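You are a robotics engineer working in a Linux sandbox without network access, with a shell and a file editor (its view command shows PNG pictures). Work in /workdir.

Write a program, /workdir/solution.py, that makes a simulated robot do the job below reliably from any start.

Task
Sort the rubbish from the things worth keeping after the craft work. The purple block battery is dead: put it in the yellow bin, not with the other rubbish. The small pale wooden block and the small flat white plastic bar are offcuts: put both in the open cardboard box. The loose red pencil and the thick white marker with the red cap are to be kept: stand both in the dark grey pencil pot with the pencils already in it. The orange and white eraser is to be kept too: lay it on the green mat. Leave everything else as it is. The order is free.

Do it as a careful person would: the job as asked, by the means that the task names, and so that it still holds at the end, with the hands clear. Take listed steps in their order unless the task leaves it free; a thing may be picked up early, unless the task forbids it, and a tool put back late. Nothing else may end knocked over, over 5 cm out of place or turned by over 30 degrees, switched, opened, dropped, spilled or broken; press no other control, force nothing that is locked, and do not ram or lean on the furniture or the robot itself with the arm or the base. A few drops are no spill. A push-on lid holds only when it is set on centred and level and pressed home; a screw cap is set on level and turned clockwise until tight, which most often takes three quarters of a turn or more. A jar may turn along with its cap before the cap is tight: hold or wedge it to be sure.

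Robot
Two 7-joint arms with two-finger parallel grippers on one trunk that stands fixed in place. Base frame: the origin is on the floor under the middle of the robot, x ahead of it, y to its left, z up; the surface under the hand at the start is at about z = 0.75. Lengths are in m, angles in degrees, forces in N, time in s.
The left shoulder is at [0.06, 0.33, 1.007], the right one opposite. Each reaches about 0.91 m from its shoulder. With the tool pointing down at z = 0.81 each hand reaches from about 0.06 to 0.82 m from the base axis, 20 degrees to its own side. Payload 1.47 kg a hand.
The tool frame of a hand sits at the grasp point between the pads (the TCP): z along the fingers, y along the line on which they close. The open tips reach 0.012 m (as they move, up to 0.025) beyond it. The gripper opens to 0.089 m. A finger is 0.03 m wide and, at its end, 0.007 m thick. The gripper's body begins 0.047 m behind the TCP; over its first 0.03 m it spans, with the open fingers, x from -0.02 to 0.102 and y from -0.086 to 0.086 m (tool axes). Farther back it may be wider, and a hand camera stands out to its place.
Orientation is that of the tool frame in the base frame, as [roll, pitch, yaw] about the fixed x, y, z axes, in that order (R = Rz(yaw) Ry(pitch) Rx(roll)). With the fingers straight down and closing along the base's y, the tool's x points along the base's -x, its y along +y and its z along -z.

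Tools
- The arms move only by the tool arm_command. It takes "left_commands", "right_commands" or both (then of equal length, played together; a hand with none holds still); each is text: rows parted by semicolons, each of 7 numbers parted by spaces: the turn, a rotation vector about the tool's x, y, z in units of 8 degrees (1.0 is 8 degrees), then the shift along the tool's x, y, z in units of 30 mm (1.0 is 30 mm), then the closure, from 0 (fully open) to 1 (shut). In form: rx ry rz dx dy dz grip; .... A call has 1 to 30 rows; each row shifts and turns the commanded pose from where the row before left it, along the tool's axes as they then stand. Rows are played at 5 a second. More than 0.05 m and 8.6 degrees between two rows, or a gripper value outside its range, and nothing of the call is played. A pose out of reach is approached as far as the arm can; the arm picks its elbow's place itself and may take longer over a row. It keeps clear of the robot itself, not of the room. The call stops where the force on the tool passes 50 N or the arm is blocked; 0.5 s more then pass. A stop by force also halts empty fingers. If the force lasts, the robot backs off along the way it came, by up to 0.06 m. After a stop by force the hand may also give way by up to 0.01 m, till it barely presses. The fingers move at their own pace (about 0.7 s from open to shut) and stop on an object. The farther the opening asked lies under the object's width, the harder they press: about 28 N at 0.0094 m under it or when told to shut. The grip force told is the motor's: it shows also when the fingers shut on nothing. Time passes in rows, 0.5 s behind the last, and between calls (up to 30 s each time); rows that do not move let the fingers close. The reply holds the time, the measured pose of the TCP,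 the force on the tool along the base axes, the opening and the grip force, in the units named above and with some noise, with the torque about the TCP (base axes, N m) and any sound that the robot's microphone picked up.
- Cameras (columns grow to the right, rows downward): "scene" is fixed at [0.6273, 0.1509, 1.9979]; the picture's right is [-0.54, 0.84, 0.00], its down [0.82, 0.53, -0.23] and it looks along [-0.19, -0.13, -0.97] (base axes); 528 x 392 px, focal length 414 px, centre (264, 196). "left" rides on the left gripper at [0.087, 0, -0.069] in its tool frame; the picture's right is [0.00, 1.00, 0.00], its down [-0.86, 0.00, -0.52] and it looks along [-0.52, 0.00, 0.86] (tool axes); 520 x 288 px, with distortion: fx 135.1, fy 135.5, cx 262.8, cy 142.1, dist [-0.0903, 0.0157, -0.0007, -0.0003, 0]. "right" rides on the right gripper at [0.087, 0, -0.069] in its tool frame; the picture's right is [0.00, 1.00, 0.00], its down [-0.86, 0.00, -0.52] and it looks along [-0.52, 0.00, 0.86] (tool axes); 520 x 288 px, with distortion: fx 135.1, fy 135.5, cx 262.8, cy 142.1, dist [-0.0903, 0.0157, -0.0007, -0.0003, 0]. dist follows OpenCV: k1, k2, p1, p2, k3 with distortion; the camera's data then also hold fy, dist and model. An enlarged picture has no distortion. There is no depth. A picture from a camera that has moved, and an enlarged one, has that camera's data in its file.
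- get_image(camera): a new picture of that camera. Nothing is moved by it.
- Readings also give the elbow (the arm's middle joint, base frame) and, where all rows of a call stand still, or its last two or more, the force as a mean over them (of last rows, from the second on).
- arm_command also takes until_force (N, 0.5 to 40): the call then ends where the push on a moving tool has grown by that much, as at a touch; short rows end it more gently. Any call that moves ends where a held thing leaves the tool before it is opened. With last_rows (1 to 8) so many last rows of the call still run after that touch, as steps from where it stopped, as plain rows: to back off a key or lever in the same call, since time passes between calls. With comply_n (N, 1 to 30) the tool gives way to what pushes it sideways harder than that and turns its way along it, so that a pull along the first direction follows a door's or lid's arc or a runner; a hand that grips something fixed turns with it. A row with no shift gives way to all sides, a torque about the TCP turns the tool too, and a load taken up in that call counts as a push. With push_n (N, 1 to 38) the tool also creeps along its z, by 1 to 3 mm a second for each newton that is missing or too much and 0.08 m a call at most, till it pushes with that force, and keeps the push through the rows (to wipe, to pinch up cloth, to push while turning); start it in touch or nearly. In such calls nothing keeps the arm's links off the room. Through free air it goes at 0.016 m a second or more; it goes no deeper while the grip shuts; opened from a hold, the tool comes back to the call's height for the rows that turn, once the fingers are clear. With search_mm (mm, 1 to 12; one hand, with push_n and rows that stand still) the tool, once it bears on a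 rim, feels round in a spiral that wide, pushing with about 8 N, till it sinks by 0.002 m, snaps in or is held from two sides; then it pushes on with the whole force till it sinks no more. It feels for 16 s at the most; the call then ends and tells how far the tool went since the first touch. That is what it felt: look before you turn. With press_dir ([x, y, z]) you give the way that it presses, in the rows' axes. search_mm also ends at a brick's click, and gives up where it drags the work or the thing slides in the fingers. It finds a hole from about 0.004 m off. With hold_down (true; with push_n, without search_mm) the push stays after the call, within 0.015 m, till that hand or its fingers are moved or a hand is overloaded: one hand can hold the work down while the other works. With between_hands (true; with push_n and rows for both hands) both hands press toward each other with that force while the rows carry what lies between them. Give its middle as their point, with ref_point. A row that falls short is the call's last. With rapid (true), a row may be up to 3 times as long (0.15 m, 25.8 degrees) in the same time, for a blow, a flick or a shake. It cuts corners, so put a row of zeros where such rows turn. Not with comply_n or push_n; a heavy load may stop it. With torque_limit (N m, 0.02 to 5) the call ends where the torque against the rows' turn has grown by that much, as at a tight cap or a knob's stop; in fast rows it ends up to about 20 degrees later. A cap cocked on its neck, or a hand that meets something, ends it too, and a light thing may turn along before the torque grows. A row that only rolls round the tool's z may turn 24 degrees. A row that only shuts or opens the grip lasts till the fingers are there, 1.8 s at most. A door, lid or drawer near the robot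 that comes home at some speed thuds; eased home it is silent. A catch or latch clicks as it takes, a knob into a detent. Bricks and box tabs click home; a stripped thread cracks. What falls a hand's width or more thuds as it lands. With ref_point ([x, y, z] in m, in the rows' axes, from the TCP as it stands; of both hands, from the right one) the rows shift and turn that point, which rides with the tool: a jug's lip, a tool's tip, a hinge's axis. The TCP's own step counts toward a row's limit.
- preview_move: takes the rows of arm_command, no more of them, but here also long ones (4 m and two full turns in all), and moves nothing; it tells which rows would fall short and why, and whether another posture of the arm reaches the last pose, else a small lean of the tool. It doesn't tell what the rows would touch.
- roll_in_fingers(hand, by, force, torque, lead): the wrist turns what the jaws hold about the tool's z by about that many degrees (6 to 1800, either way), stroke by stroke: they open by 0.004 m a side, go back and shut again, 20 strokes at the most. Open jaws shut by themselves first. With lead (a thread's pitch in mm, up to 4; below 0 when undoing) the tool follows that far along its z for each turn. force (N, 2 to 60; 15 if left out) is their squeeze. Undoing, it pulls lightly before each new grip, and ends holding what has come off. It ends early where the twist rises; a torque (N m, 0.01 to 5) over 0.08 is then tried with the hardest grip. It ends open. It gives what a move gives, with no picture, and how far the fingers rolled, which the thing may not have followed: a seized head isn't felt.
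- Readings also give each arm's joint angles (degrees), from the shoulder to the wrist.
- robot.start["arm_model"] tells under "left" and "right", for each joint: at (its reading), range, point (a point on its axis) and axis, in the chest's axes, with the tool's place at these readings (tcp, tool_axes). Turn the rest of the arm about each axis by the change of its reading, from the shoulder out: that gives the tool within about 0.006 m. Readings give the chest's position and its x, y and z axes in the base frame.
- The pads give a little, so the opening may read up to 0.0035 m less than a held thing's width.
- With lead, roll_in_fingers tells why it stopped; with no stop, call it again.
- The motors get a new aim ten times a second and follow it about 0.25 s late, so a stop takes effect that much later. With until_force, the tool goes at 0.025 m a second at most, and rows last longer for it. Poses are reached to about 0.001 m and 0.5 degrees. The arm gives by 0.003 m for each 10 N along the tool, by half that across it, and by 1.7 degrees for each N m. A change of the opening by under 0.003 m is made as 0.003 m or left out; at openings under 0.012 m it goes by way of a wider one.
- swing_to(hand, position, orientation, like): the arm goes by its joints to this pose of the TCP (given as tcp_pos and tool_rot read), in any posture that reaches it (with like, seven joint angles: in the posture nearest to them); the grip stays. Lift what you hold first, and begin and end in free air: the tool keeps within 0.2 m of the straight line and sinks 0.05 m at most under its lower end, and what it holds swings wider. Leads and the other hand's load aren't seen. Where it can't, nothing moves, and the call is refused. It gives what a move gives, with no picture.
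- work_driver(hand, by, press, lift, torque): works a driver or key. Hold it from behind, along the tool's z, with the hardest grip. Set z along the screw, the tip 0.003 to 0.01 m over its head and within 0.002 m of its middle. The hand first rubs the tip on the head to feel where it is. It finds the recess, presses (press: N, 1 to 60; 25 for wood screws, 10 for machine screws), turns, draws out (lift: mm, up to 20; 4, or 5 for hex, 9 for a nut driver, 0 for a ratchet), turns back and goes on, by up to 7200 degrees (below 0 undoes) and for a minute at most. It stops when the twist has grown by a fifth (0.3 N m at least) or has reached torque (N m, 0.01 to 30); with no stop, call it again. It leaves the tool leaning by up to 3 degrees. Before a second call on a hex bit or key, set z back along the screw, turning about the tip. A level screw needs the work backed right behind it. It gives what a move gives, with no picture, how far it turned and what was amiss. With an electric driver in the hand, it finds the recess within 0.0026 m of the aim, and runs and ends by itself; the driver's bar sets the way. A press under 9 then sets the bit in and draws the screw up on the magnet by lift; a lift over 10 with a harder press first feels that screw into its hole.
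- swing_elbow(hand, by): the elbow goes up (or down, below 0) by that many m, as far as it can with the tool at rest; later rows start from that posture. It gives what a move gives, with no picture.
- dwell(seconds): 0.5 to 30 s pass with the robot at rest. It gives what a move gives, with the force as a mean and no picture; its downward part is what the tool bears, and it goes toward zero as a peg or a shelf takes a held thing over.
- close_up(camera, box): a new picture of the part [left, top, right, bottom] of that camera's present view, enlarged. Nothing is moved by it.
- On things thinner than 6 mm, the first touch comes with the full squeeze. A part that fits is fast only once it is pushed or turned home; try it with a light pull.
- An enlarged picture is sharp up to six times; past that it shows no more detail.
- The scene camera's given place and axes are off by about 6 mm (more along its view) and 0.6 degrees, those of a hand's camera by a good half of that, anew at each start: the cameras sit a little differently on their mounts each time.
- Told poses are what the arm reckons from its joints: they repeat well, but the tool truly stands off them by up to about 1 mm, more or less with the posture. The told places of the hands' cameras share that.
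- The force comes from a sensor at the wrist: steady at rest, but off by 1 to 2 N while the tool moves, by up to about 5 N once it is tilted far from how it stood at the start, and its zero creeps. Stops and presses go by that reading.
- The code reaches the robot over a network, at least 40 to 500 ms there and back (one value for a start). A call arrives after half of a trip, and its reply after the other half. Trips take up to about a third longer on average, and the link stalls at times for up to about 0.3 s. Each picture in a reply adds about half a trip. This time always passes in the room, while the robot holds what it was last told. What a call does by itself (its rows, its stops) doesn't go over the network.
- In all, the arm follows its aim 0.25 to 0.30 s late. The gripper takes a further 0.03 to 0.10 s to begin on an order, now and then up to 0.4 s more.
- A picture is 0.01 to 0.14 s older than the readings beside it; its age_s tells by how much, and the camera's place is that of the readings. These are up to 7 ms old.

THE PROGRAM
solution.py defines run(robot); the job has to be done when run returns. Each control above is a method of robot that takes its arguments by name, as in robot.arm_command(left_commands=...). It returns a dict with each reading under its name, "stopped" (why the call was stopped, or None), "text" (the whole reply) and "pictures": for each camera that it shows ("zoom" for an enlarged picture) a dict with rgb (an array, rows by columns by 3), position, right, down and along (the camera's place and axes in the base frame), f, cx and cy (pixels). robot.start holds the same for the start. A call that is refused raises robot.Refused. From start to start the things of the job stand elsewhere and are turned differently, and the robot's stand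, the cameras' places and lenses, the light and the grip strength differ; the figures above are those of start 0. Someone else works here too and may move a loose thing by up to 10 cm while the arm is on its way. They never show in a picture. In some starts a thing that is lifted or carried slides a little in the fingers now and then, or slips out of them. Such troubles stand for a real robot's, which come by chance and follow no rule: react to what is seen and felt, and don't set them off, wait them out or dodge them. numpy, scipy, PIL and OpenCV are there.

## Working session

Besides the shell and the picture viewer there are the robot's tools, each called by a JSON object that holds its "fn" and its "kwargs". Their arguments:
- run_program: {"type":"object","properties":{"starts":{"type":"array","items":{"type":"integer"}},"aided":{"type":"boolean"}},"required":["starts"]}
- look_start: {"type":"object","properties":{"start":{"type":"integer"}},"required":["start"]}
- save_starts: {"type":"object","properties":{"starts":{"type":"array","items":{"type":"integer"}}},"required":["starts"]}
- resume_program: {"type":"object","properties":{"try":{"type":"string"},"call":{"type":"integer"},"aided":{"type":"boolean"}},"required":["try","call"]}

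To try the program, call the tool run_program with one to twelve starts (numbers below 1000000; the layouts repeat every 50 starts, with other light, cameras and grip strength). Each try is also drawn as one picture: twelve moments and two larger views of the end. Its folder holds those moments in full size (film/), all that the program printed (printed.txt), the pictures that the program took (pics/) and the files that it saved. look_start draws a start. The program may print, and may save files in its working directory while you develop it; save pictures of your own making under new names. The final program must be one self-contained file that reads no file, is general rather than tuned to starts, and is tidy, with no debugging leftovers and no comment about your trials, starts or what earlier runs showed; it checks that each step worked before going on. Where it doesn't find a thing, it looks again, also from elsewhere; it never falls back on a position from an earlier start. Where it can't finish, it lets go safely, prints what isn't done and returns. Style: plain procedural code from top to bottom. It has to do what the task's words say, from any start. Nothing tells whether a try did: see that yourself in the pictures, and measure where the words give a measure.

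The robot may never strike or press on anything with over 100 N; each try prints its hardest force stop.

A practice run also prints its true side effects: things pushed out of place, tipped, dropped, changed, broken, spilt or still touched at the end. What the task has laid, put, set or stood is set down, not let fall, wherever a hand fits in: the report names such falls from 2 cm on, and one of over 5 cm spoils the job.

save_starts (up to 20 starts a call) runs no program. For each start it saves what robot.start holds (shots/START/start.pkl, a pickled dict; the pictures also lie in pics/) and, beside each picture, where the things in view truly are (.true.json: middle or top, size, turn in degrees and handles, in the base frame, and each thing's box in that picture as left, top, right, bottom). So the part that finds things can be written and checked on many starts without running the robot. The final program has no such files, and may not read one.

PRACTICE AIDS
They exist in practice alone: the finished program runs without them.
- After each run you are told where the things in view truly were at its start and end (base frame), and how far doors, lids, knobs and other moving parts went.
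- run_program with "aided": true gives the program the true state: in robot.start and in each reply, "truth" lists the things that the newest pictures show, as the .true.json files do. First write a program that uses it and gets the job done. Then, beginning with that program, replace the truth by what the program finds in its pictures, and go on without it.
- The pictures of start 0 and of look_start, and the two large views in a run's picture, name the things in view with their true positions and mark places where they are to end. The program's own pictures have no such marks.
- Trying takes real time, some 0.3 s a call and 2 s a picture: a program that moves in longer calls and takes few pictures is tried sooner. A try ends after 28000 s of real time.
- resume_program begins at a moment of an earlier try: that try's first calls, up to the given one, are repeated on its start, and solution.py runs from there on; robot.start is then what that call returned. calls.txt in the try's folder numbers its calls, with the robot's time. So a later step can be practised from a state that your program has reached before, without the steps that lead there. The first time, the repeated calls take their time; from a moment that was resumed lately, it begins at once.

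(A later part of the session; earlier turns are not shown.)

```bash
cd /workdir && cat p_see.py p_move.py
```

```text
# ---------------------------------------------------------------- looking about

def calibrate(robot):
    """Let both hands' cameras and the scene camera look at the same table, to find how they are mounted."""
    cameras.update({name: dict(fix=np.zeros(6)) for name in ('scene', *SIDE)})
    views = []
    park(robot)
    for hand, side in SIDE.items():
        for x, y, z, yaw, tilt in ((0.44, 0.08, 1, 10, 0), (0.5, 0.08, 1.05, 90, 15), (0.5, 0.05, 1, 170, 0), (0.46, 0.1, 1, 230, -15)):
            travel(robot, hand, np.array([x, y * side, z, yaw * side, tilt, 0]))
            views.append(enlarged(robot, hand, (135, 20), (390, 160)))
        park(robot)
    fit_mounts(scene_tiles(robot, WORK_AREA), views)


def look_at(robot, hand, target, eye, reach):
    """A list with a picture of the target's surroundings, from the hand's camera at the eye point; empty if out of reach."""
    options = []
    for yaw in range(0, 360, 30):
        tilt = 15 - np.degrees(np.arctan2((target - eye) @ heading(yaw), eye[2] - target[2]))
        pose = np.array([0, 0, 0, yaw, tilt, 0])
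        pose[:3] = eye - frame(pose) @ [0.087, 0, -0.069]
        options.append(dict(pose=pose, worth=-2e-5 * abs(nearest_turn(yaw - arms[hand]['pose'][3], 0)) - 1e-4 * abs(tilt - 15)))
    for option in easy(hand, options, np.zeros((0, 3)), HIGH):
        park(robot, [other for other in SIDE if other != hand])
        arms[hand]['grip'] = 0
        travel(robot, hand, option['pose'])
        return shoot(robot, hand, target + ring(reach, 0))
    return []


def nearest_hand(place):
    return min(SIDE, key=lambda hand: apart(place, arms[hand]['shoulder']))


def container_at(place):
    """The name of the container that the place lies in, or None."""
    for name, (_, rim, _) in CONTAINERS.items():
        if name in things:
            centre = things[name]['place']
            if all(abs((place - centre) @ heading(centre[2] + 90 * k)) < rim[k] / 2 for k in (0, 1)):
                return name
    return None


def is_decoy(name, thing):
    """True for a look-alike: one that a close look refused, or that lay there while the thing itself lay elsewhere."""
    place = thing['place']
    if any(other == name and apart(place, at) < 0.015 for other, at in room['decoys']):
        return True
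    return (name in room['origins'] and apart(place, room['origins'][name]) > 0.03 and not container_at(place)
            and any(old['rating'] > 0.6 * thing['rating'] and apart(old['place'], place) < 0.02
                    for old in locate(room['first view'], name, around(place, 0.06))))


def spot(view, name, area):
    """Note the thing where the view shows it best. True if it does show it."""
    found = locate(view, name, area)
    if name in PEN_HOLD and name in things:
        known = heading(things[name]['place'][2])
        found.sort(key=lambda thing: -thing['rating'] * (1.7 if heading(thing['place'][2]) @ known > 0.9 else 1))
    LOG('   # spot', name, 'hand' if view['eye'][2] < 1.5 else 'scene', *['%.2f %s' % (t['rating'], t['place'].round(3)) for t in found[:1]])
    for thing in found:
        container = container_at(thing['place']) if name in HOME else None
        if thing['rating'] > LEAST_RATING[name] * {'bin': 0.3, 'box': 0.6, None: 1}[container] and not is_decoy(name, thing):
            if name in HOME:
                beside = placed(outline(thing['size'][0] + 0.02, thing['size'][1] + 0.03, 0), thing['place'])
                green = sample(view['green'], project(view, beside)[None]).mean()
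                thing.update(site=container or ('mat' if green > 0.75 else 'table'), base=FLOOR if green > 0.35 or container else TABLE)
            things[name] = thing
            return True
    return False


def read_room(view):
    """Note the table's edge, the unknown things on it (taken to be as high as wide), and the room on the mat and on the bare top."""
    step, shape = view['step'], view['seen'].shape
    tall, small = np.zeros((2, *shape), np.uint8)
    for name, thing in things.items():
        if name in CONTAINERS:
            points = corners(name)
        elif name == 'pot':
            points = np.vstack([ring(0.036, 0), ring(0.062, 0.15)])
        else:
            points = np.vstack([outline(*thing['size'][:2], z, 1) for z in (0, thing['size'][2])])
        hull = cv2.convexHull(project(view, placed(points, thing['place'])).astype(np.int32))
        cv2.fillConvexPoly(small if name in HOME else tall, hull, 1)
    tall, small = (cv2.dilate(mask, np.ones((round(0.016 / step),) * 2)) > 0 for mask in (tall, small))
    bare, green = (cv2.medianBlur((view[colour] > 0.4).astype(np.uint8), 7) > 0 for colour in ('bare', 'green'))
    points = on_level(view, np.dstack(np.meshgrid(np.arange(shape[1]), np.arange(shape[0]))).astype(float), TABLE)
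    wood = view['brown'][points[:, 0, 0] < 0.42][:, np.abs(points[0, :, 1]) < 0.15].mean(1)
    room['edge'] = points[np.argmax(np.convolve(wood, [1] * 20 + [-1] * 20, 'valid')) + 20, 0, 0]
    table = view['seen'] & ~tall & (points[..., 0] > room['edge'] + 0.012)

    def depth(mask):
        return cv2.distanceTransform(np.pad(mask & table, 1).astype(np.uint8), cv2.DIST_L2, 3)[1:-1, 1:-1] * step

    inner = depth(~bare & ~small)
    height = np.minimum(2 * cv2.dilate(inner, np.ones((round(0.04 / step),) * 2)), 0.06)
    room['clutter'] = (points + height[..., None] * [0, 0, 1])[::6, ::6][inner[::6, ::6] > 0.001]
    room['spots'] = (points + green[..., None] * [0, 0, FLOOR - TABLE])[::10, ::10].reshape(-1, 3)
    room['mat'] = depth(green)[::10, ::10].ravel()
    room['top'] = np.maximum(room['mat'], depth((bare | small) & ~green)[::10, ::10].ravel())


def survey(robot, names):
    """Find the containers and the named things with the scene camera. What it doesn't show is forgotten."""
    park(robot)
    tiles = scene_tiles(robot, WORK_AREA)
    sides = [shoot(robot, 'scene', placed(ring(0.2, 0.1), [0.38, 0.45 * side, 0])) for side in SIDE.values()]
    view = top_view(tiles[:-1] + sum(sides, []) + tiles[-1:], (0.1, 0.9, -0.85, 0.9))
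    room.setdefault('first view', view)
    SAVE('survey', names, tiles[:-1] + sum(sides, []) + tiles[-1:])
    for name, area in (('box', (0.25, 0.57, 0.15, 0.7)), ('bin', None), ('pot', (0.35, 0.72, -0.1, 0.3))):
        before = things.get(name)
        if spot(view, name, area) and before and apart(before['place'], things[name]['place']) < 0.012:
            things[name] = before
    for name in names:
        things.pop(name, None)
        if spot(view, name, (0.18, 0.78, -0.6, 0.55)) and things[name]['site'] in CONTAINERS:
            del things[name]
    read_room(view)


def look_closely(robot, hand, name, reach):
    """Find the thing anew with the hand's camera, near where it was. True if it is there."""
    thing = things[name]
    height = CONTAINERS[name][2] if name in CONTAINERS else thing['size'][2]
    pictures = shoot(robot, hand, placed(ring(reach, height), thing['place']))
    SAVE('look', name, pictures)
    if not pictures:
        return False
    lowered = dict(pictures[0], eye=pictures[0]['eye'] - [0, 0, thing.get('base', TABLE) - TABLE])
    view = hand_view(lowered, thing['place'], height, reach)
    return any(spot(view, name, around(thing['place'], near)) for near in ([0.002] if name == 'pot' else []) + [reach / 2])


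def hand_view(picture, place, height, reach):
    """The top view of what a hand's picture shows round the place, at that height over the table."""
    gain = (picture['eye'][2] - TABLE) / (picture['eye'][2] - TABLE - height)
    middle = picture['eye'][:2] + (place[:2] - picture['eye'][:2]) * gain
    return top_view([picture], around(middle, (reach + 0.02) * gain), 0.001 if reach * gain > 0.15 else 0.0007)


def inspect_pot(robot):
    """Look into the pot from three sides, for its place and the pens in it."""
    place = things['pot']['place']
    target = np.r_[place[:2], TABLE + POT_HEIGHT + 0.02]
    pictures = sum((look_at(robot, nearest_hand(place), target, target + eye, 0.09) for eye in ring(0.065, 0.21, 3) * [-1, 1, 1]), [])
    SAVE('pot', 'pot', pictures)
    if pictures:
        things['pot']['place'] = place = fit_rim([hand_view(picture, place, POT_HEIGHT, 0.07) for picture in pictures], place)
        things['pot']['pens'] = [(foot - place, top - place, radius) for foot, top, radius in find_pens(pictures, place)]


def seat(robot, hand, load):
    """The load as the held pen sits now, if the ends of its red parts show that it has slid or swung in the fingers."""
    name, arm, radius = load['name'], arms[hand], load['size'][2] / 2
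    pinch = load['centre'] + PEN_HOLD[name] * frame([0, 0, 0, 0, load['tilt'], 0])[0]

    def pen_points(slide, swing, along, out):
        axis, _, face_up = frame([0, 0, 0, 0, load['tilt'] + swing, 0])
        return pinch + np.multiply.outer(along + slide - PEN_HOLD[name], axis) + out * face_up

    bounds = np.vstack([pen_points(0, swing, np.array([-0.09, 0.09]), 0) + [0, swing / 1000, 0] for swing in (-30, 30)])
    pictures = shoot(robot, hand, arm['pose'][:3] + bounds @ arm['axes'].T)
    SAVE('seat', name, pictures, load=load, pose=arm['pose'], axes=arm['axes'])
    _, red, blue = chroma(blur(pictures[0]['rgb'], 0.7))
    red = ramp(red - cameras[hand]['wood'][0], 0.1, 0.45) * ramp(blue, -0.45, -0.25)
    edges, signs = np.array(RED_EDGES[name]).T
    along = edges[:, None, None] + signs[:, None, None] * np.outer([1, -1], [0.0005, 0.002, 0.004, 0.006])
    slides = np.arange(-0.02, 0.0201, 0.0005) if len(edges) > 1 else [0]
    ways = np.array([(slide, swing) for slide in slides for swing in np.arange(-30, 30.1, 0.5)])
    points = np.array([pen_points(*way, along.ravel(), radius) for way in ways])
    on, left, right = (sample(red, project(pictures[0], arm['pose'][:3] + (points + [0, y, 0]) @ arm['axes'].T))
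                       for y in (0, radius + 0.003, -radius - 0.003))
    shares = np.maximum(0, on - np.maximum(left, right)).reshape(len(ways), -1, 2, 4).mean(3)
    ratings = (shares[..., 0] - shares[..., 1]).mean(1)
    small = (np.abs(ways) < [0.006, 4.5]).all(1)
    LOG('seat', name, ratings.max(), *(ways[ratings.argmax()] if ratings.max() > max(0.6, ratings[small].max() + 0.25) else [0, 0]), ratings[small].max(), *ways[ratings.argmax()])
    if ratings.max() < max(0.6, ratings[small].max() + 0.25):
        return load
    slide, swing = ways[ratings.argmax()]
    return dict(load, tilt=load['tilt'] + swing, centre=pen_points(slide, swing, 0, 0))


def confirm(robot, name):
    """Look at the thing from above with a hand's camera. True if it is there; else it was a look-alike."""
    place = things[name]['place']
    target = np.r_[place[:2], TABLE]
    for picture in look_at(robot, nearest_hand(place), target, target + [-0.05, 0, 0.3], 0.12):
        SAVE('search', name, [picture])
        if spot(hand_view(picture, place, 0, 0.12), name, around(place, 0.06)):
            return True
    room['decoys'].append((name, place))
    return False


def search(robot, name):
    """Look for the thing with the hands' cameras: in the containers, then all over the table."""
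    places = [things[other]['place'] for other in sorted(CONTAINERS, key=lambda other: other != HOME.get(name)) if other in things]
    places += [np.array([x, y, 0]) for y in (0, 0.22, -0.22, 0.46, -0.46) for x in (0.34, 0.58)]
    for place in places:
        target = np.r_[place[:2], TABLE]
        for picture in look_at(robot, nearest_hand(place), target, target + [0, 0, 0.36], 0.2 if name in HOME else 0.4):
            SAVE('search', name, [picture])
            if spot(hand_view(picture, place, 0, 0.2 if name in HOME else 0.4), name, around(place, 0.14)):
                return True
    return False


# ---------------------------------------------------------------- moving the arms

def note(reply, yaws=None):
    for hand, arm in arms.items():
        axes = Rotation.from_euler('xyz', reply[hand + '_tool_rot'], degrees=True).as_matrix()
        yaw, tilt, roll = Rotation.from_matrix(np.diag([-1, 1, -1]) @ axes).as_euler('ZYX', degrees=True)
        yaw = nearest_turn(-yaw, (yaws or {}).get(hand, arm['pose'][3]))
        arm.update(pose=np.r_[reply[hand + '_tcp_pos'], yaw, tilt, roll], axes=axes,
                   joints=np.array(reply[hand + '_joint angles']), width=reply[hand + '_width'])
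    return reply


def set_up_arms(start):
    for hand in SIDE:
        model = {key: np.array(value, float) for key, value in start['arm_model'][hand].items()}
        chest, origin = np.array(start['chest axes']), np.array(start['chest position'])
        model.update(point=model['point'] @ chest + origin, tcp=model['tcp'] @ chest + origin,
                     axis=model['axis'] @ chest / np.linalg.norm(model['axis'], axis=1)[:, None],
                     tool_axes=Rotation.from_matrix((model['tool_axes'] @ chest).T).as_matrix())
        arms[hand] = dict(model=model, shoulder=model['point'][1], pose=np.zeros(6), grip=0.0)
    note(start)


def forward(hand, joints):
    """The tool's place and axes, and the joints' points and axes, at these joint angles."""
    model = arms[hand]['model']
    spin, shift, points, axes = np.eye(3), np.zeros(3), [], []
    for point, axis, angle in zip(model['point'], model['axis'], np.radians(joints - model['at'])):
        points.append(spin @ point + shift)
        axes.append(spin @ axis)
        spin = spin @ turn(axis * angle)
        shift = points[-1] - spin @ point
    return spin @ model['tcp'] + shift, spin @ model['tool_axes'], np.array(points), np.array(axes)


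def inverse(hand, joints, pose):
    """The joint angles near the given ones that reach the pose, and the joints' points; else None."""
    wanted = frame(pose)
    for _ in range(12):
        tcp, tool, points, axes = forward(hand, joints)
        miss = np.r_[pose[:3] - tcp, 0.3 * tool @ turn_between(tool, wanted)]
        if np.abs(miss).max() < 5e-4:
            return joints, points
        jacobian = np.vstack([np.cross(axes, tcp - points).T, 0.3 * axes.T])
        joints = joints + np.degrees(jacobian.T @ np.linalg.solve(jacobian @ jacobian.T + 2e-4 * np.eye(6), miss))
    return None


def steps(start, path, step=0.04):
    poses = []
    for end in path:
        count = int(max(np.linalg.norm(end[:3] - start[:3]) / step, np.linalg.norm(end[3:] - start[3:]) / 7.5)) + 1
        poses.extend(np.linspace(start, end, count + 1)[1:])
        start = end
    return poses


def arc(hand, start, end, height, bulge=0.0, stride=0.2):
    """A path that rises to the height, swings round the shoulder and comes down on the end pose."""
    centre = arms[hand]['shoulder']
    ends = [[apart(p, centre), np.arctan2(p[1] - centre[1], p[0] - centre[0]), max(p[2], height), *p[3:]]
            for p in (start, end)]
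    polar = np.linspace(*ends, 2 + int(abs(ends[1][1] - ends[0][1]) / stride))
    polar[:, 0] += bulge * np.sin(np.linspace(0, np.pi, len(polar)))
    return [np.r_[centre[0] + r * np.cos(a), centre[1] + r * np.sin(a), rest] for r, a, *rest in polar] + [end]


def move(robot, hand, path, step=0.04, **options):
    """Follow the path; returns why the arm stopped on the way, or None."""
    arm = arms[hand]
    poses = steps(arm['pose'], path, step)
    poses += poses[-1:] * 2
    for first in range(0, len(poses), 30):
        part = poses[first:first + 30]
        at, axes, rows = arm['pose'][:3], arm['axes'], []
        for pose in steps(arm['pose'], part[:1], step)[:-1] + part:
            rows.append([*np.degrees(turn_between(axes, frame(pose))) / 8, *(pose[:3] - at) @ axes / 0.03, arm['grip']])
            at, axes = pose[:3], frame(pose)
        for rows in (rows[k:k + 30] for k in range(0, len(rows), 30)):
            text = ';'.join(' '.join('%.5f' % value for value in row) for row in rows)
            reply = robot.arm_command(**{hand + '_commands': text}, **options)
            note(reply, {hand: (arm['pose'][3] + part[-1][3]) / 2})
            if reply['stopped']:
                return reply['stopped']
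    if np.linalg.norm(arm['pose'][:3] - poses[-1][:3]) > 0.006 or np.abs(arm['pose'][3:] - poses[-1][3:]).max() > 3:
        return 'fell short'
    return None


def feel(robot, hand, pose, force=4.0):
    """Go gently to the pose; returns why the arm stopped on the way, or None."""
    return move(robot, hand, [pose], step=0.005, until_force=force)


def set_grip(robot, hand, width):
    arms[hand]['grip'] = float(np.clip(1 - width / FULL_WIDTH, 0, 1))
    note(robot.arm_command(**{hand + '_commands': '0 0 0 0 0 0 %.4f' % arms[hand]['grip']}))
    return arms[hand]['width']


# ---------------------------------------------------------------- room for the hand

def tip_length(width):
    return np.sqrt(0.055 ** 2 - (min(width, FULL_WIDTH) / 2 - 0.0085) ** 2) - 0.0294


def hand_boxes(width):
    """The hand as boxes in the tool frame, mirrored in y: low corner, high corner."""
    half, tip = width / 2, tip_length(width)
    return np.array([[-0.015, half, tip - 0.042, 0.015, half + 0.007, tip],
                     [-0.008, half, tip - 0.045, 0.008, half + 0.015, tip - 0.008],
                     [-0.016, -1, -0.05, 0.016, half + 0.02, tip - 0.042],
                     [-0.008, -1, -0.05, 0.008, half + 0.034, tip - 0.054],
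                     [-0.008, -1, -0.075, 0.008, 0.055 + 0.35 * width, tip - 0.061],
                     [-0.025, -1, -0.08, 0.025, 0.052, -0.047],
                     [-0.038, -1, -0.29, 0.038, 0.052, -0.08],
                     [-0.055, -1, -0.122, 0, 0.018, -0.08],
                     [0.075, -1, -0.103, 0.111, 0.02, -0.067],
                     [0, -1, -0.13, 0.095, 0.02, -0.09]])


def gap(points, pose, boxes):
    """The least distance from the boxes to the points, below zero where one lies inside."""
    local = (points - pose[:3]) @ frame(pose)
    local[:, 1] = np.abs(local[:, 1])
    local = local[(local[:, 1] < 0.11) & (np.abs(local[:, 0] - 0.03) < 0.11)]
    if not len(local):
        return 0.025
    out = np.maximum(boxes[:, None, :3] - local, local - boxes[:, None, 3:])
    distance = np.linalg.norm(np.maximum(out, 0), axis=2) + np.minimum(out.max(2), 0)
    return min(0.025, distance.min())


def outline(length, width, height, step=0.006):
    corners = np.array([[-1, -1], [1, -1], [1, 1], [-1, 1], [-1, -1]]) * [length / 2, width / 2]
    edge = np.vstack([np.linspace(a, b, 2 + int(np.linalg.norm(b - a) / step))[1:] for a, b in zip(corners, corners[1:])])
    return np.column_stack([edge, np.full(len(edge), height)])


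def pot_pens():
    """Points along the pens that stand in the pot, and their radii."""
    place = things['pot']['place'] * [1, 1, 0]
    lines = [np.column_stack([place + np.linspace(foot, top, 40), np.full(40, radius)]) for foot, top, radius in things['pot'].get('pens', [])]
    return np.vstack(lines + [np.zeros((0, 4))])


def obstacles(but=None):
    """Points on all that stands on the table, each with the points beneath it: the hand comes from above."""
    tops = [room['clutter'] - (room['clutter'][:, 2:] - TABLE) * [0, 0, room['daring']]]
    for name, thing in things.items():
        if name == 'pot':
            shape = np.vstack([ring(radius, POT_HEIGHT) for radius in (POT_INSIDE, 0.036)])
            pens = pot_pens()
            tops += [pens[:, :3] + pens[:, 3:] * side for side in ([1, 0, 1], [-1, 0, 1], [0, 1, 1], [0, -1, 1])]
        elif name == 'box':
            shape = np.vstack([outline(0.162, 0.203, 0.14), outline(0.172, 0.213, 0.14), outline(0.208, 0.247, 0.13, 0.012)])
        elif name == 'bin':
            shape = np.vstack([outline(0.14, 0.2, 0.125), outline(0.15, 0.235, 0.125)])
        elif name != but:
            shape = outline(*thing['size']) + [0, 0, thing['base'] - TABLE]
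        else:
            continue
        tops.append(placed(shape, thing['place']))
    tops = np.vstack(tops)
    points = np.vstack([tops - [0, 0, depth] for depth in np.arange(0, 0.16, 0.01)])
    points = points[points[:, 2] > TABLE + 0.002]
    cells = np.round(points / 0.003).astype(int) @ [1, 1000, 1000000]
    return points[np.unique(cells, return_index=True)[1]]


def rehearse(hand, joints, start, path, points=np.zeros((0, 3))):
    """The joint angles at the end of the path, or None if the arm can't follow it with ease."""
    limits = arms[hand]['model']['range']
    tall = points[points[:, 2] > TABLE + 0.04][::5]
    for pose in steps(start, path, 0.05):
        found = inverse(hand, joints, pose)
        if found is None:
            return None
        joints, links = found
        wrist, flange = links[5], pose[:3] - 0.247 * frame(pose)[:, 2]
        camera = pose[:3] + frame(pose) @ [0.094, 0, -0.085]
        body = np.vstack([np.linspace(links[3], wrist, 6), flange])
        bases = [apart(np.array([pose[:3], camera, wrist, flange]), arm['shoulder']).min() for arm in arms.values()]
        if ((joints < limits[:, 0] + 10).any() or (joints > limits[:, 1] - 10).any()
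                or min(bases) < 0.17 or np.linalg.norm(wrist - links[1]) > 0.638 or links[3, 2] < 1.05 or body[:, 2].min() < TABLE + 0.09):
            return None
        if body[:, 2].min() < TABLE + 0.23 and len(tall) and np.linalg.norm(tall[:, None] - body, axis=2).min() < 0.06:
            return None
    return joints


def posture(hand, pose):
    """Joint angles with the elbow up that reach the pose, or None."""
    out = pose[:3] - 0.247 * frame(pose)[:, 2] - arms[hand]['shoulder']
    bearing, side = np.degrees(np.arctan2(out[1], out[0])), SIDE[hand]
    wrist = np.clip(side * (pose[3] - bearing) - 180, -150, 150)
    joints = np.array([-side * bearing, 10, 0, 110, 0, 60, wrist])
    start = np.r_[forward(hand, joints)[0], bearing + side * (wrist + 180), 0, 0]
    return rehearse(hand, joints, start, [pose])


def unwound(hand, pose):
    """The pose with each yaw, a full turn apart, that the wrist may have for it."""
    yaws = (pose[3] % 360 + np.array([-720, -360, 0, 360])) * SIDE[hand]
    return [np.r_[pose[:3], yaw * SIDE[hand], pose[4:]] for yaw in yaws if -90 < yaw < 340]


def strain(hand, pose):
    """A small cost for a wrist that is far from the middle of its turn, or a long reach."""
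    out = pose[:2] - arms[hand]['shoulder'][:2]
    twist = SIDE[hand] * (pose[3] - np.degrees(np.arctan2(out[1], out[0]))) - 180
    return 0.004 * (twist / 150) ** 4 + 0.05 * max(0, np.linalg.norm(out) - 0.55)


def travel(robot, hand, pose):
    """Bring the empty hand to the pose, over all that stands on the table and with the elbow up."""
    arm = arms[hand]
    if apart(arm['pose'], pose) < 0.012 and np.abs(arm['pose'][3:] - pose[3:]).max() < 12:
        return move(robot, hand, [pose])
    path = arc(hand, arm['pose'], pose, HIGH, stride=1.2)
    if arm['pose'][2] < HIGH - 0.02:
        move(robot, hand, path[:1])
    for stop in path[1:-1]:
        joints = posture(hand, stop)
        angles = Rotation.from_matrix(frame(stop)).as_euler('xyz', degrees=True).tolist()
        if joints is None and stop is not path[-2]:
            continue
        try:
            like = (arm['joints'] if joints is None else joints).tolist()
            note(robot.swing_to(hand=hand, position=stop[:3].tolist(), orientation=angles, like=like), {hand: stop[3]})
        except robot.Refused as e:
            LOG('REFUSED', e)
            move(robot, hand, arc(hand, arm['pose'], stop, HIGH))
    return move(robot, hand, [pose])


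def park(robot, hands=tuple(SIDE)):
    """Take the arms off the table and out of the scene camera's way."""
    for hand in hands:
        pose = np.array([0.08, 0.74 * SIDE[hand], 1.05, 267 * SIDE[hand], 0, 0])
        if apart(arms[hand]['pose'], pose) > 0.02:
            travel(robot, hand, pose)
```

```bash
cd /workdir && cat p_job.py p_dev.py
```

```text
# ---------------------------------------------------------------- choosing grips and places

def easy(hand, options, points, height, origin=None):
    """Yield the options (a pose, its worth and more) that the arm gets to with ease, the best first."""
    options = [dict(option, pose=pose, worth=option['worth'] - strain(hand, pose), hand=hand)
               for option in options for pose in unwound(hand, option['pose'])
               if apart(pose[:3] - 0.247 * frame(pose)[:, 2], arms[hand]['shoulder']) < 0.71]
    tried = np.zeros((0, 6))
    for option in sorted(options, key=lambda option: -option['worth']):
        pose = option['pose']
        if len(tried) < 80 and not (np.abs(tried - pose) < [0.02, 0.02, 0.02, 5, 5, 5]).all(1).any():
            tried = np.vstack([tried, pose])
            if origin:
                joints = rehearse(hand, origin['joints'], origin['pose'], arc(hand, origin['pose'], pose, height), points)
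            else:
                above = raised(pose, max(0, height - pose[2]))
                joints = posture(hand, above)
                joints = None if joints is None else rehearse(hand, joints, above, [pose], points)
            if joints is not None:
                yield dict(option, joints=joints)


def grip_pose(thing, quarter, tilt, roll, along):
    """The pose that takes the thing with the lowest corner of the finger tips just clear of its rest."""
    length, width, height = thing['size']
    across = length if quarter % 2 else width
    pose = np.array([0, 0, 0, thing['place'][2] + 90 * quarter, tilt, roll])
    corner = frame(pose) @ [-0.015 * np.sign(tilt), 0, tip_length(across)]
    level = thing['base'] + max(0.001 + (across / 2 + 0.012) * abs(np.sin(np.radians(roll))), height - 0.019)
    pose[:3] = np.r_[thing['place'][:2], level] + along * heading(pose[3]) - corner
    return pose, across


def grips(hand, name, thing, points, to_stand):
    """Yield the ways to take the thing, the best first. A pen that is to stand is taken aslant by its top end."""
    length, width, height = thing['size']
    if to_stand:
        ways = [((0, tilt, 0, PEN_HOLD[name]), 0.01 * k) for k, tilt in enumerate(PEN_TILTS)]
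    else:
        shifts = (0, length / 4, -length / 4) + ((0.05, -0.05) if name in PEN_HOLD else ()) if length > 0.04 else (0,)
        ways = [((quarter, tilt, roll, shift - 0.008 * np.sign(tilt)), 4e-4 * abs(tilt) + 7e-4 * abs(roll) + 0.3 * abs(shift))
                for quarter in range(4) for tilt in (0, 15, -15, 30, -30) for roll in (0, 7, -7, 14, -14, 21, -21)
                for shift in (shifts if quarter % 2 == 0 else (0,))]
    near = points[apart(points, thing['place']) < 0.35]
    options = []
    for way, cost in ways:
        pose, across = grip_pose(thing, *way)
        askew = (across + 0.012) * abs(np.sin(np.radians(way[2])))
        if across < 0.065 and askew + 0.002 < height * (0.5 if name in PEN_HOLD else 0.7):
            for play in (0.012,) if way[2] else (0.022, 0.012):
                clear = gap(near, pose, hand_boxes(across + play))
                if clear > (0.006 if to_stand else 0.001):
                    worth = min(clear, 0.012) + play / 6 - cost - (0.02 if across > 0.03 else 0)
                    options.append(dict(pose=pose, worth=worth, across=across, opening=across + play, way=way))
    return easy(hand, options, points, HIGH)


def load_of(name, thing, pose):
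    """How the thing sits in a hand that took it in this pose."""
    length, width, height = thing['size']
    across = abs(np.sin(np.radians(thing['place'][2] - pose[3]))) > 0.7
    centre = (np.r_[thing['place'][:2], thing['base'] + height / 2] - pose[:3]) @ frame(pose) * [1, 0, 1]
    return dict(name=name, size=thing['size'], centre=centre, tilt=pose[4], twist=thing['place'][2] - pose[3],
                width=length if across else width, length=width if across else length)


def pose_to_lay(load, x, y, base, yaw):
    pose = np.array([x, y, base + load['size'][2] / 2, yaw, load['tilt'], 0])
    pose[:3] -= frame(pose) @ load['centre']
    return pose


def laying_gap(load, pose, points):
    """The room round the hand and round what it holds, as it lays it down in this pose."""
    middle = np.r_[pose[:3] + frame(pose) @ load['centre'], pose[3], 0, 0]
    half = np.array([load['length'], load['width'], load['size'][2]]) / 2
    return min(gap(points, pose, hand_boxes(load['width'] + 0.008)), gap(points, middle, np.r_[-half, half][None]))


def container_options(load, container, points):
    place = things[container]['place']
    near = points[apart(points, place) < 0.17]
    taken = [thing['place'] for thing in things.values() if thing.get('site') == container]
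    for drop in np.arange(0, 0.045, 0.008):
        options = []
        for yaw in place[2] + np.arange(0, 360, 15):
            spots = placed(grid(-0.04, 0.041, -0.07, 0.071, 0.01, 0).reshape(-1, 3), place)
            spots = spots[np.abs((spots - np.r_[place[:2], 0]) @ heading(yaw + 90)) < 0.021]
            poses = [pose_to_lay(load, x, y, FLOOR + drop, yaw) for x, y, _ in spots]
            clear = [laying_gap(load, pose, near) - 0.02 * apart(pose, place) for pose in poses]
            if max(clear) > 0.005:
                pose = poses[np.argmax(clear)]
                spare = min([0.06] + [apart(pose, other) for other in taken])
                options.append(dict(pose=pose, worth=max(clear) + 0.2 * spare, drop=drop))
        if options:
            return options
    return []


def free_spots(area, load, radius):
    """Spots of the area ('mat' or 'top') with nothing within the radius, and the room that each has."""
    spots, free = room['spots'], room[area]
    for name in HOME:
        if name in things and name != load['name']:
            free = np.minimum(free, apart(spots, things[name]['place']) - things[name]['size'][0] / 2)
    chosen = (free > radius) & within(spots, WORK_AREA)
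    return spots[chosen], free[chosen]


def mat_options(load, points):
    spots, free = free_spots('mat', load, 0.04)
    options = []
    for spot, spare in zip(spots, free):
        for yaw in range(0, 360, 45):
            pose = pose_to_lay(load, spot[0], spot[1], FLOOR, yaw)
            options.append(dict(pose=pose, worth=0.3 * min(spare, 0.06) - 0.05 * spot[0]))
    options.sort(key=lambda option: -option['worth'])
    return [option for option in options[:800] if laying_gap(load, option['pose'], points) > 0.015]


def channels(radius):
    """Spots in the pot, each the best near it, where an upright pen passes the others, with the room left."""
    centre = things['pot']['place'] * [1, 1, 0]
    spots = grid(*around(centre, 0.03), 0.001, 0).reshape(-1, 3)
    spots = spots[apart(spots, centre) < POT_INSIDE - radius - 0.0005]
    pens = pot_pens()
    clear = POT_INSIDE - apart(spots, centre)
    if len(pens):
        clear = np.minimum(clear, (apart(spots[:, None], pens) - pens[:, 3]).min(1))
    for spot in room['jams']:
        clear = clear - 0.004 * (apart(spots, centre + spot) < 0.005)
    found = []
    for k in np.argsort(-clear):
        if len(found) < 6 and all(apart(spots[k], spot) > 0.012 for spot, _ in found):
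            found.append((spots[k], clear[k] - radius))
    return found


def pose_to_stand(load, spot, yaw):
    pose = np.array([spot[0], spot[1], FLOOR + load['size'][0] / 2, yaw, load['tilt'] - 90, 0])
    pose[:3] -= frame(pose) @ load['centre']
    return pose


def pot_options(load, points):
    near = points[apart(points, things['pot']['place']) < 0.3]
    options = []
    for spot, spare in channels(load['size'][2] / 2):
        for yaw in range(0, 360, 6):
            choices = []
            for drop in (0, 0.007, 0.014):
                pose = raised(pose_to_stand(load, spot, yaw), drop)
                clear = gap(near, pose, hand_boxes(load['width'] + 0.006))
                worth = min(clear, 0.005) + 0.1 * clear + 2 * min(spare, 0.002) - 0.15 * drop
                choices.append(dict(pose=pose, spot=spot, drop=drop, worth=worth, clear=clear, spare=spare))
            options.append(max(choices, key=lambda option: option['worth']))
    return [option for option in options if option['clear'] > -0.006]


def goal_of(option, load, site):
    """The option as a goal: it tells where the load's middle is to end, however it then sits in the hand."""
    return option and dict(option, site=site, middle=option['pose'][:3] + frame(option['pose']) @ load['centre'])


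def best_home(hand, load, points, origin):
    home = HOME[load['name']]
    if home == 'pot':
        options = pot_options(load, points)
    elif home == 'mat':
        options = mat_options(load, points)
    else:
        options = container_options(load, home, points)
    return goal_of(next(easy(hand, options, points, HOVER[home], origin), None), load, home)


def takers(name):
    """The hands that reach the thing's home."""
    return [hand for hand in SIDE if HOME[name] == 'mat' or apart(things[HOME[name]]['place'], arms[hand]['shoulder']) < 0.75]


def direct_job(name, thing, points):
    """The best grip with which one hand takes the thing all the way home, or None."""
    jobs = []
    for hand in takers(name):
        tried = set()
        for grip in grips(hand, name, thing, points, name in PEN_HOLD):
            if len(tried) < 3 and (grip['way'][1], grip['across']) not in tried:
                tried.add((grip['way'][1], grip['across']))
                home = best_home(hand, load_of(name, thing, grip['pose']), points, grip)
                if home:
                    jobs.append(dict(grip, worth=grip['worth'] + home['worth'], goal=home))
                    break
    return max(jobs, key=lambda job: job['worth'], default=None)


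def best_stage(hand, load, points, origin):
    """A free place where this hand can lay its load for a grip that takes it home."""
    name = load['name']
    taker = min(takers(name) or [hand], key=lambda other: apart(things.get(HOME[name], things['pot'])['place'], arms[other]['shoulder']))
    spots, free = free_spots('top', load, load['size'][0] / 2 + 0.008)
    cost = sum(np.abs(apart(spots, arms[other]['shoulder']) - 0.42) for other in (hand, taker)) - 2 * np.minimum(free, 0.11)
    tried = []
    for spot in spots[np.argsort(cost)]:
        if len(tried) >= 12 or any(apart(spot, other) < 0.04 for other in tried):
            continue
        tried.append(spot)
        options = []
        for yaw in range(0, 360, 15 if name in PEN_HOLD else 45):
            thing = dict(place=np.r_[spot[:2], yaw + load['twist']], size=load['size'], base=spot[2])
            pose = pose_to_lay(load, *spot, yaw)
            if laying_gap(load, pose, points) > 0.012:
                for other in takers(name):
                    grip = next(grips(other, name, thing, points, name in PEN_HOLD), None)
                    options += [dict(pose=pose, worth=grip['worth'])] if grip else []
        for stage in easy(hand, options, points, HOVER['table'], origin):
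            return goal_of(stage, load, 'table')
    return None


def choose_job(name):
    """A grip and a goal: the thing's home if one hand can take it there, else a place to take it from anew."""
    thing, points = things[name], obstacles(name)
    job = direct_job(name, thing, points)
    if job:
        return job
    choices = [next(grips(hand, name, thing, points, False), None) for hand in SIDE]
    for grip in sorted(filter(None, choices), key=lambda grip: -grip['worth']):
        stage = best_stage(grip['hand'], load_of(name, thing, grip['pose']), points, grip)
        if stage:
            return dict(grip, goal=stage)
    return None


# ---------------------------------------------------------------- taking and setting down

def back_off(robot, hand):
    pose = arms[hand]['pose']
    move(robot, hand, [raised(pose, 0.03)], step=0.01)
    move(robot, hand, [raised(pose, max(0.04, 0.98 - pose[2]))])


def approach(robot, name):
    """Bring an open hand over the thing, as its own camera shows it. Returns the job and the grip's pose, or None."""
    for _ in range(4):
        job = choose_job(name)
        if job is None:
            confirm(robot, name)
            return None
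        hand, planned = job['hand'], things[name]['place']
        LOG('job', name, hand, job['pose'], job['way'][:3], job['opening'], job['goal']['site'])
        park(robot, [other for other in SIDE if other != hand])
        arms[hand]['grip'] = 1 - job['opening'] / FULL_WIDTH
        travel(robot, hand, raised(job['pose'], 0.07))
        if not look_closely(robot, hand, name, things[name]['size'][0] / 2 + 0.045):
            room['decoys'].append((name, planned))
            return None
        thing = things[name]
        thing['place'][2] = nearest_turn(thing['place'][2], planned[2], 360 if name in PEN_HOLD else 180)
        pose, across = grip_pose(thing, *job['way'])
        pose[3] = nearest_turn(pose[3], job['pose'][3])
        if apart(pose, job['pose']) < 0.006 and abs(pose[3] - job['pose'][3]) < 10 and across == job['across']:
            return job, pose
    return None


def take(robot, name, job, pose):
    """Close the hand on the thing. Returns the load, or None with the hand empty and clear."""
    hand, thing = job['hand'], things[name]
    move(robot, hand, [raised(pose, 0.06)])
    if not move(robot, hand, [raised(pose, 0.012)], step=0.01, until_force=5):
        touched = feel(robot, hand, raised(pose, -0.006 if thing['size'][2] < 0.02 else 0))
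        if arms[hand]['pose'][2] < pose[2] + 0.004:
            if touched:
                move(robot, hand, [raised(arms[hand]['pose'], tip_length(job['across']) - tip_length(job['opening']) + 0.0008)])
            width = set_grip(robot, hand, 0)
            LOG('grip', name, 'dz', arms[hand]['pose'][2] - pose[2], 'width', width)
            if abs(width - job['across']) < 0.005:
                room['origins'].setdefault(name, thing['place'])
                return dict(load_of(name, thing, arms[hand]['pose']), gripped=width)
            set_grip(robot, hand, job['opening'])
    LOG('take failed', name, arms[hand]['pose'] - pose)
    back_off(robot, hand)
    return None


def holding(hand, load):
    return arms[hand]['width'] > min(load['gripped'] - 0.004, 0.6 * load['gripped'])


def low_route(hand, load, end, bulge, points):
    """A path to the end pose that keeps the hand and its load just over what lies beneath them."""
    start = arms[hand]['pose']
    path = np.array([start] + steps(start, arc(hand, start * [1, 1, 0, 1, 1, 1] + [0, 0, end[2], 0, 0, 0], end, 0, bulge)[1:], 0.025))
    body = np.vstack([outline(load['length'], load['width'], z * load['size'][2], 1) for z in (-0.5, 0.5)])
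    body = load['centre'] + body @ frame([0, 0, 0, 0, load['tilt'], 0])
    boxes = np.vstack([hand_boxes(load['width']), np.r_[body.min(0), body.max(0)]])
    for pose in path:
        near = points[apart(points, pose) < 0.25]
        pose[2] = FLOOR + 0.03 - (body @ frame(pose)[2]).min()
        while gap(near, pose, boxes) < 0.02:
            pose[2] += 0.015
    path[0, 2], path[-1, 2] = max(path[0, 2], start[2]), max(path[-1, 2], end[2])
    way = np.r_[0, np.cumsum(apart(path[1:], path[:-1]))]
    path[:, 2] = (path[:, 2] - np.maximum(0, 1.3 * np.abs(way - way[:, None]) - 0.02)).max(1)
    return [*path, end]


def carry(robot, hand, load, end):
    """Bring the load to the pose, low and off the table's edge and the containers if the arm can. True if it got there."""
    arm, points = arms[hand], obstacles(load['name'])

    def risk(bulge):
        under = np.array(steps(arm['pose'], arc(hand, arm['pose'], end, 0, bulge), 0.01))
        under = under[np.r_[True, apart(under[1:], under[:-1]) > 0.002]]
        return 20 * abs(bulge) + (under[:, 0] < room['edge'] + 0.06).sum() + sum(
            4 * np.maximum(0, 1 - apart(under, things[name]['place']) / radius).sum()
            for name, radius in (('pot', 0.13), ('bin', 0.16), ('box', 0.17)) if name != HOME[load['name']] and name in things)

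    path = [end]
    if apart(arm['pose'], end) > 0.02 or np.abs(arm['pose'][3:] - end[3:]).max() > 15:
        routes = (low_route(hand, load, end, bulge, points) for bulge in sorted(np.arange(-0.16, 0.17, 0.04), key=risk)[:5])
        path = next((route for route in routes if rehearse(hand, arm['joints'], arm['pose'], route, points) is not None),
                    arc(hand, arm['pose'], end, HOVER['pot' if end[4] < load['tilt'] - 45 else 'table']))
    lifted = steps(arm['pose'], [raised(arm['pose'], 0.02)], 0.011) if path[0][2] > arm['pose'][2] + 0.02 else []
    LOG('carry', len(path), np.round(np.array(path)[::3, 2] - TABLE, 2))
    return move(robot, hand, lifted + path, step=0.045) is None and holding(hand, load)


def let_go(robot, hand, load):
    set_grip(robot, hand, max(arms[hand]['width'], load['gripped']) + 0.009)
    back_off(robot, hand)


def aim(load, goal):
    """The hand's pose that puts the load at the goal."""
    pose = np.r_[goal['middle'], goal['pose'][3], load['tilt'] - 90 * (goal['site'] == 'pot'), 0]
    pose[:3] -= frame(pose) @ load['centre']
    return pose


def check_site(robot, hand, goal):
    """Look at the goal's container from over it. Returns the goal as the container stands now, and if it was seen."""
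    site = goal['site']
    before = things[site]
    if not look_closely(robot, hand, site, 0.12 if site == 'pot' else 0.2):
        return goal, False
    was, now = before['place'], things[site]['place']
    now[2] = was[2] if site == 'pot' else nearest_turn(now[2], was[2], 180)
    LOG('site', site, now - was)
    if apart(now, was) < {'pot': 0.01, 'bin': 0.01, 'box': 0.001}[site]:
        now = was
    things[site] = dict(before, place=now)
    middle = placed((goal['middle'] - [*was[:2], TABLE]) @ turn([0, 0, np.radians(was[2])]), now)
    return dict(goal, middle=middle, pose=goal['pose'] + [0, 0, 0, now[2] - was[2], 0, 0]), True


def lower(robot, hand, load, goal, sure):
    """Lower the load till it touches. Returns how far short of the goal that was."""
    pose, stopped = aim(load, goal), None
    if goal['site'] == 'pot':
        inward = np.r_[things['pot']['place'][:2] - goal['middle'][:2], 0, 0, 0, 0] * 0.2
        depth = POT_HEIGHT - 0.003 - goal['drop']
        move(robot, hand, [raised(pose + inward, arms[hand]['pose'][2] - pose[2])])
        way_in = [raised(pose + inward, depth - 0.006), raised(pose, depth - 0.016), raised(pose, 0.012)]
        stopped = move(robot, hand, way_in, step=0.01, until_force=4)
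    elif arms[hand]['pose'][2] > pose[2] + 0.035:
        above = raised(pose, arms[hand]['pose'][2] - pose[2])
        stopped = move(robot, hand, [above, raised(pose, 0.02)], step=0.03, **({} if sure else {'until_force': 4}))
    if not stopped:
        feel(robot, hand, raised(pose, 0 if goal.get('drop') else -0.01))
    LOG('lowered', load['name'], arms[hand]['pose'][2] - pose[2], arms[hand]['width'])
    return arms[hand]['pose'][2] - pose[2]


def deliver(robot, job, taken):
    """Set the load down at the job's goal. True if it was; else it has slipped out or is put back."""
    hand, name, goal, load = job['hand'], taken['name'], job['goal'], taken
    site, origin = goal['site'], dict(pose=arms[hand]['pose'], middle=np.r_[things[name]['place'][:2], FLOOR + load['size'][2] / 2], site='table')
    for attempt in range(5):
        if goal is None or not holding(hand, load):
            break
        pose, sure = aim(load, goal), False
        LOG('goal', name, pose, *['%s %.4f' % (k, goal[k]) for k in ('worth', 'drop', 'clear', 'spare') if k in goal])
        if carry(robot, hand, load, raised(pose, HOVER[site] - pose[2] if site in things else 0.03)):
            if site in things:
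                goal, sure = check_site(robot, hand, goal)
            if site == 'pot':
                load = seat(robot, hand, taken)
            change = aim(load, goal) - pose
            if np.linalg.norm(change[:3]) < 0.02 and abs(change[3]) < 6 and abs(change[4]) < 3:
                if lower(robot, hand, load, goal, sure) < 0.012 + 0.005 * attempt and holding(hand, load):
                    let_go(robot, hand, load)
                    things[name] = dict(size=load['size'], base=FLOOR, site=site, place=np.r_[goal['middle'][:2], pose[3] + load['twist']])
                    return True
                if site == 'pot':
                    room['jams'].append((goal['middle'] - things['pot']['place']) * [1, 1, 0])
                move(robot, hand, [raised(arms[hand]['pose'], max(0.03, HOVER[site] - arms[hand]['pose'][2]))], step=0.02)
        if holding(hand, load):
            goal = (best_stage if site == 'table' else best_home)(hand, load, obstacles(name), arms[hand])
    LOG('deliver failed', name, arms[hand]['width'])
    if holding(hand, load):
        carry(robot, hand, load, raised(aim(load, origin), 0.03))
        lower(robot, hand, load, origin, False)
    let_go(robot, hand, load)
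    if site == 'pot':
        del things['pot']['pens']
    return False


# ---------------------------------------------------------------- the job

def arrived(robot, hand, name):
    """Look whether the thing that was just let go is at its home."""
    if name in PEN_HOLD:
        del things[name]
        count = len(things['pot']['pens'])
        inspect_pot(robot)
        return len(things['pot']['pens']) > count
    return look_closely(robot, hand, name, 0.09) and things[name]['site'] == HOME[name]


def bring_home(robot, name, loose):
    """Find the thing and take it home, trying again after a slip or a miss. True once it is there."""
    home, set_down, room['decoys'] = HOME[name], False, []
    for _ in range(8):
        survey(robot, loose)
        for needed in ('pot', home):
            if needed != 'mat' and needed not in things and not search(robot, needed):
                return False
        if 'pens' not in things['pot']:
            inspect_pot(robot)
        if name not in things and (set_down or not search(robot, name)):
            return set_down
        refused = len(room['decoys'])
        ready = approach(robot, name)
        if not ready and len(room['decoys']) == refused:
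            return set_down or things[name]['site'] == home
        load = ready and take(robot, name, *ready)
        if load:
            set_down = deliver(robot, ready[0], load) and things[name]['site'] == home
            if set_down and arrived(robot, ready[0]['hand'], name):
                return True
    return set_down


def strays(robot, names):
    """Those of the things that the cameras show lying away from their homes."""
    survey(robot, list(HOME))
    return [name for name in names if name in things and things[name]['site'] != HOME[name]
            and confirm(robot, name) and things[name]['site'] != HOME[name]]


def run(robot):
    things.clear()
    room.clear()
    room.update(jams=[], decoys=[], origins={})
    set_up_arms(robot.start)
    calibrate(robot)
    loose = list(HOME)
    for daring in (0, 0.4, 0.7):
        room['daring'] = daring
        for name in loose[:]:
            if bring_home(robot, name, loose):
                loose.remove(name)
                LOG('DONE', name)
        loose += strays(robot, [name for name in HOME if name not in loose])
        if not loose:
            break
    park(robot)
    for name in loose:
        print('Not done: the %s is not %s the %s.' % (name, 'on' if HOME[name] == 'mat' else 'in', HOME[name]))

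import time, pickle, traceback
np.set_printoptions(precision=4, suppress=True, linewidth=250)
_D = dict(t=0, truth={}, pics=[])
def LOG(*a):
    with open('log.txt', 'a') as f:
        print('%6.1f' % _D['t'], *[round(x, 4) if isinstance(x, float) else x for x in a], file=f)
def SAVE(kind, name, pic, **kw):
    _D['pics'].append(dict(kind=kind, name=name, pic=pic, t=_D['t'], T=dict(_D['truth']), P=_D.get('pens'), cameras=dict(cameras), things={k: dict(v) for k, v in things.items()}, **kw))
class _Spy:
    def __init__(self, robot): self.__dict__['r'] = robot
    def __getattr__(self, k):
        f = getattr(self.r, k)
        if k in ('start', 'Refused'): return f
        def call(**kw):
            r = f(**kw); _D['t'] = r.get('t', _D['t']); _D['n'] = _D.get('n', 0) + 1
            h = 'left' if 'left_commands' in kw else 'right' if 'right_commands' in kw else kw.get('hand')
            extra = {x: r[x] for x in r if not x.startswith(('left_', 'right_', 'chest', 'left joints', 'right joints')) and x not in ('t', 'text', 'stopped', 'truth', 'pictures')}
            if h and h + '_tcp_pos' in r:
                LOG('   #%d' % _D['n'], h[0], np.array(r[h + '_tcp_pos']), 'w', r[h + '_width'], 'F', r[h + '_ft_force'], 'q', np.round(r[h + '_joint angles']).astype(int), 'ez', r[h + '_elbow'][2], r['stopped'] or '', extra or '')
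            P = [t for t in r.get('truth', []) if t['name'] == 'pencil']
            if len(P) >= 6: _D['pens'] = P
            for t in r.get('truth', []):
                if t['name'] == 'glued pencil' or (t['name'] == 'block battery' and t['centre'][0] > 0.76 and t['centre'][1] > 0.3): continue
                if t['name'] == 'pencil' or 'yaw' not in t or (t['name'] == 'blunt pencil' and t['centre'][1] > 0.55 and t['centre'][0] > 0.6): continue
                o = _D['truth'].get(t['name'])
                if o and (np.abs(np.array(o['centre']) - t['centre']).max() > 0.002 or abs(o['yaw'] - t['yaw']) > 3):
                    near = min(np.linalg.norm(np.array(t['centre']) - a['pose'][:3]) for a in arms.values()) if h is None else np.linalg.norm(np.array(t['centre']) - r[h + '_tcp_pos'])
                    LOG('   # truth' if near < 0.075 else 'MOVED', t['name'], o['centre'], o['yaw'], '->', t['centre'], t['yaw'], t['tilt'], 'hand %.2f' % near)
                _D['truth'][t['name']] = t
            return r
        return call
_N={'bar':'acrylic bar','block':'beech block','eraser':'eraser','marker':'marker pen','pencil':'blunt pencil','battery':'block battery','box':'open cardboard box','bin':'used battery bin','pot':'pencil pot'}
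_spot = spot
def spot(view, name, area):
    ok = _spot(view, name, area); t = _D['truth'].get(_N[name])
    if ok and t:
        e = things[name]['place'] - [*t['centre'][:2], t['yaw']]; e[2] = 0 if name == 'pot' else nearest_turn(e[2], 0, 360 if name in PEN_HOLD else 180)
        big = np.hypot(*e[:2]) > (0.012 if name in CONTAINERS else 0.006 if view['eye'][2] > 1.5 else 0.003) or abs(e[2]) > 8
        LOG('WRONG' if big else '   # err', name, 'scene' if view['eye'][2] > 1.5 else 'hand', '%.2f' % things[name]['rating'], (e * [1e3, 1e3, 1]).round(1))
    elif not ok: LOG('unseen', name, 'scene' if view['eye'][2] > 1.5 else 'hand')
    return ok
_inspect = inspect_pot
def inspect_pot(robot):
    _inspect(robot); t = _D['truth'].get('pencil pot')
    LOG('pens', len(things['pot']['pens']), [round(p[2] * 1e3) for p in things['pot']['pens']], t and ((things['pot']['place'][:2] - t['centre'][:2]) * 1e3).round(1))
_run = run
def run(robot):
    t0 = time.process_time()
    try: _run(_Spy(robot))
    except Exception: LOG(traceback.format_exc()); print('CRASH', traceback.format_exc()[-150:])
    pickle.dump(_D['pics'], open('pics.pkl', 'wb'))
    LOG('cpu', time.process_time() - t0)
```

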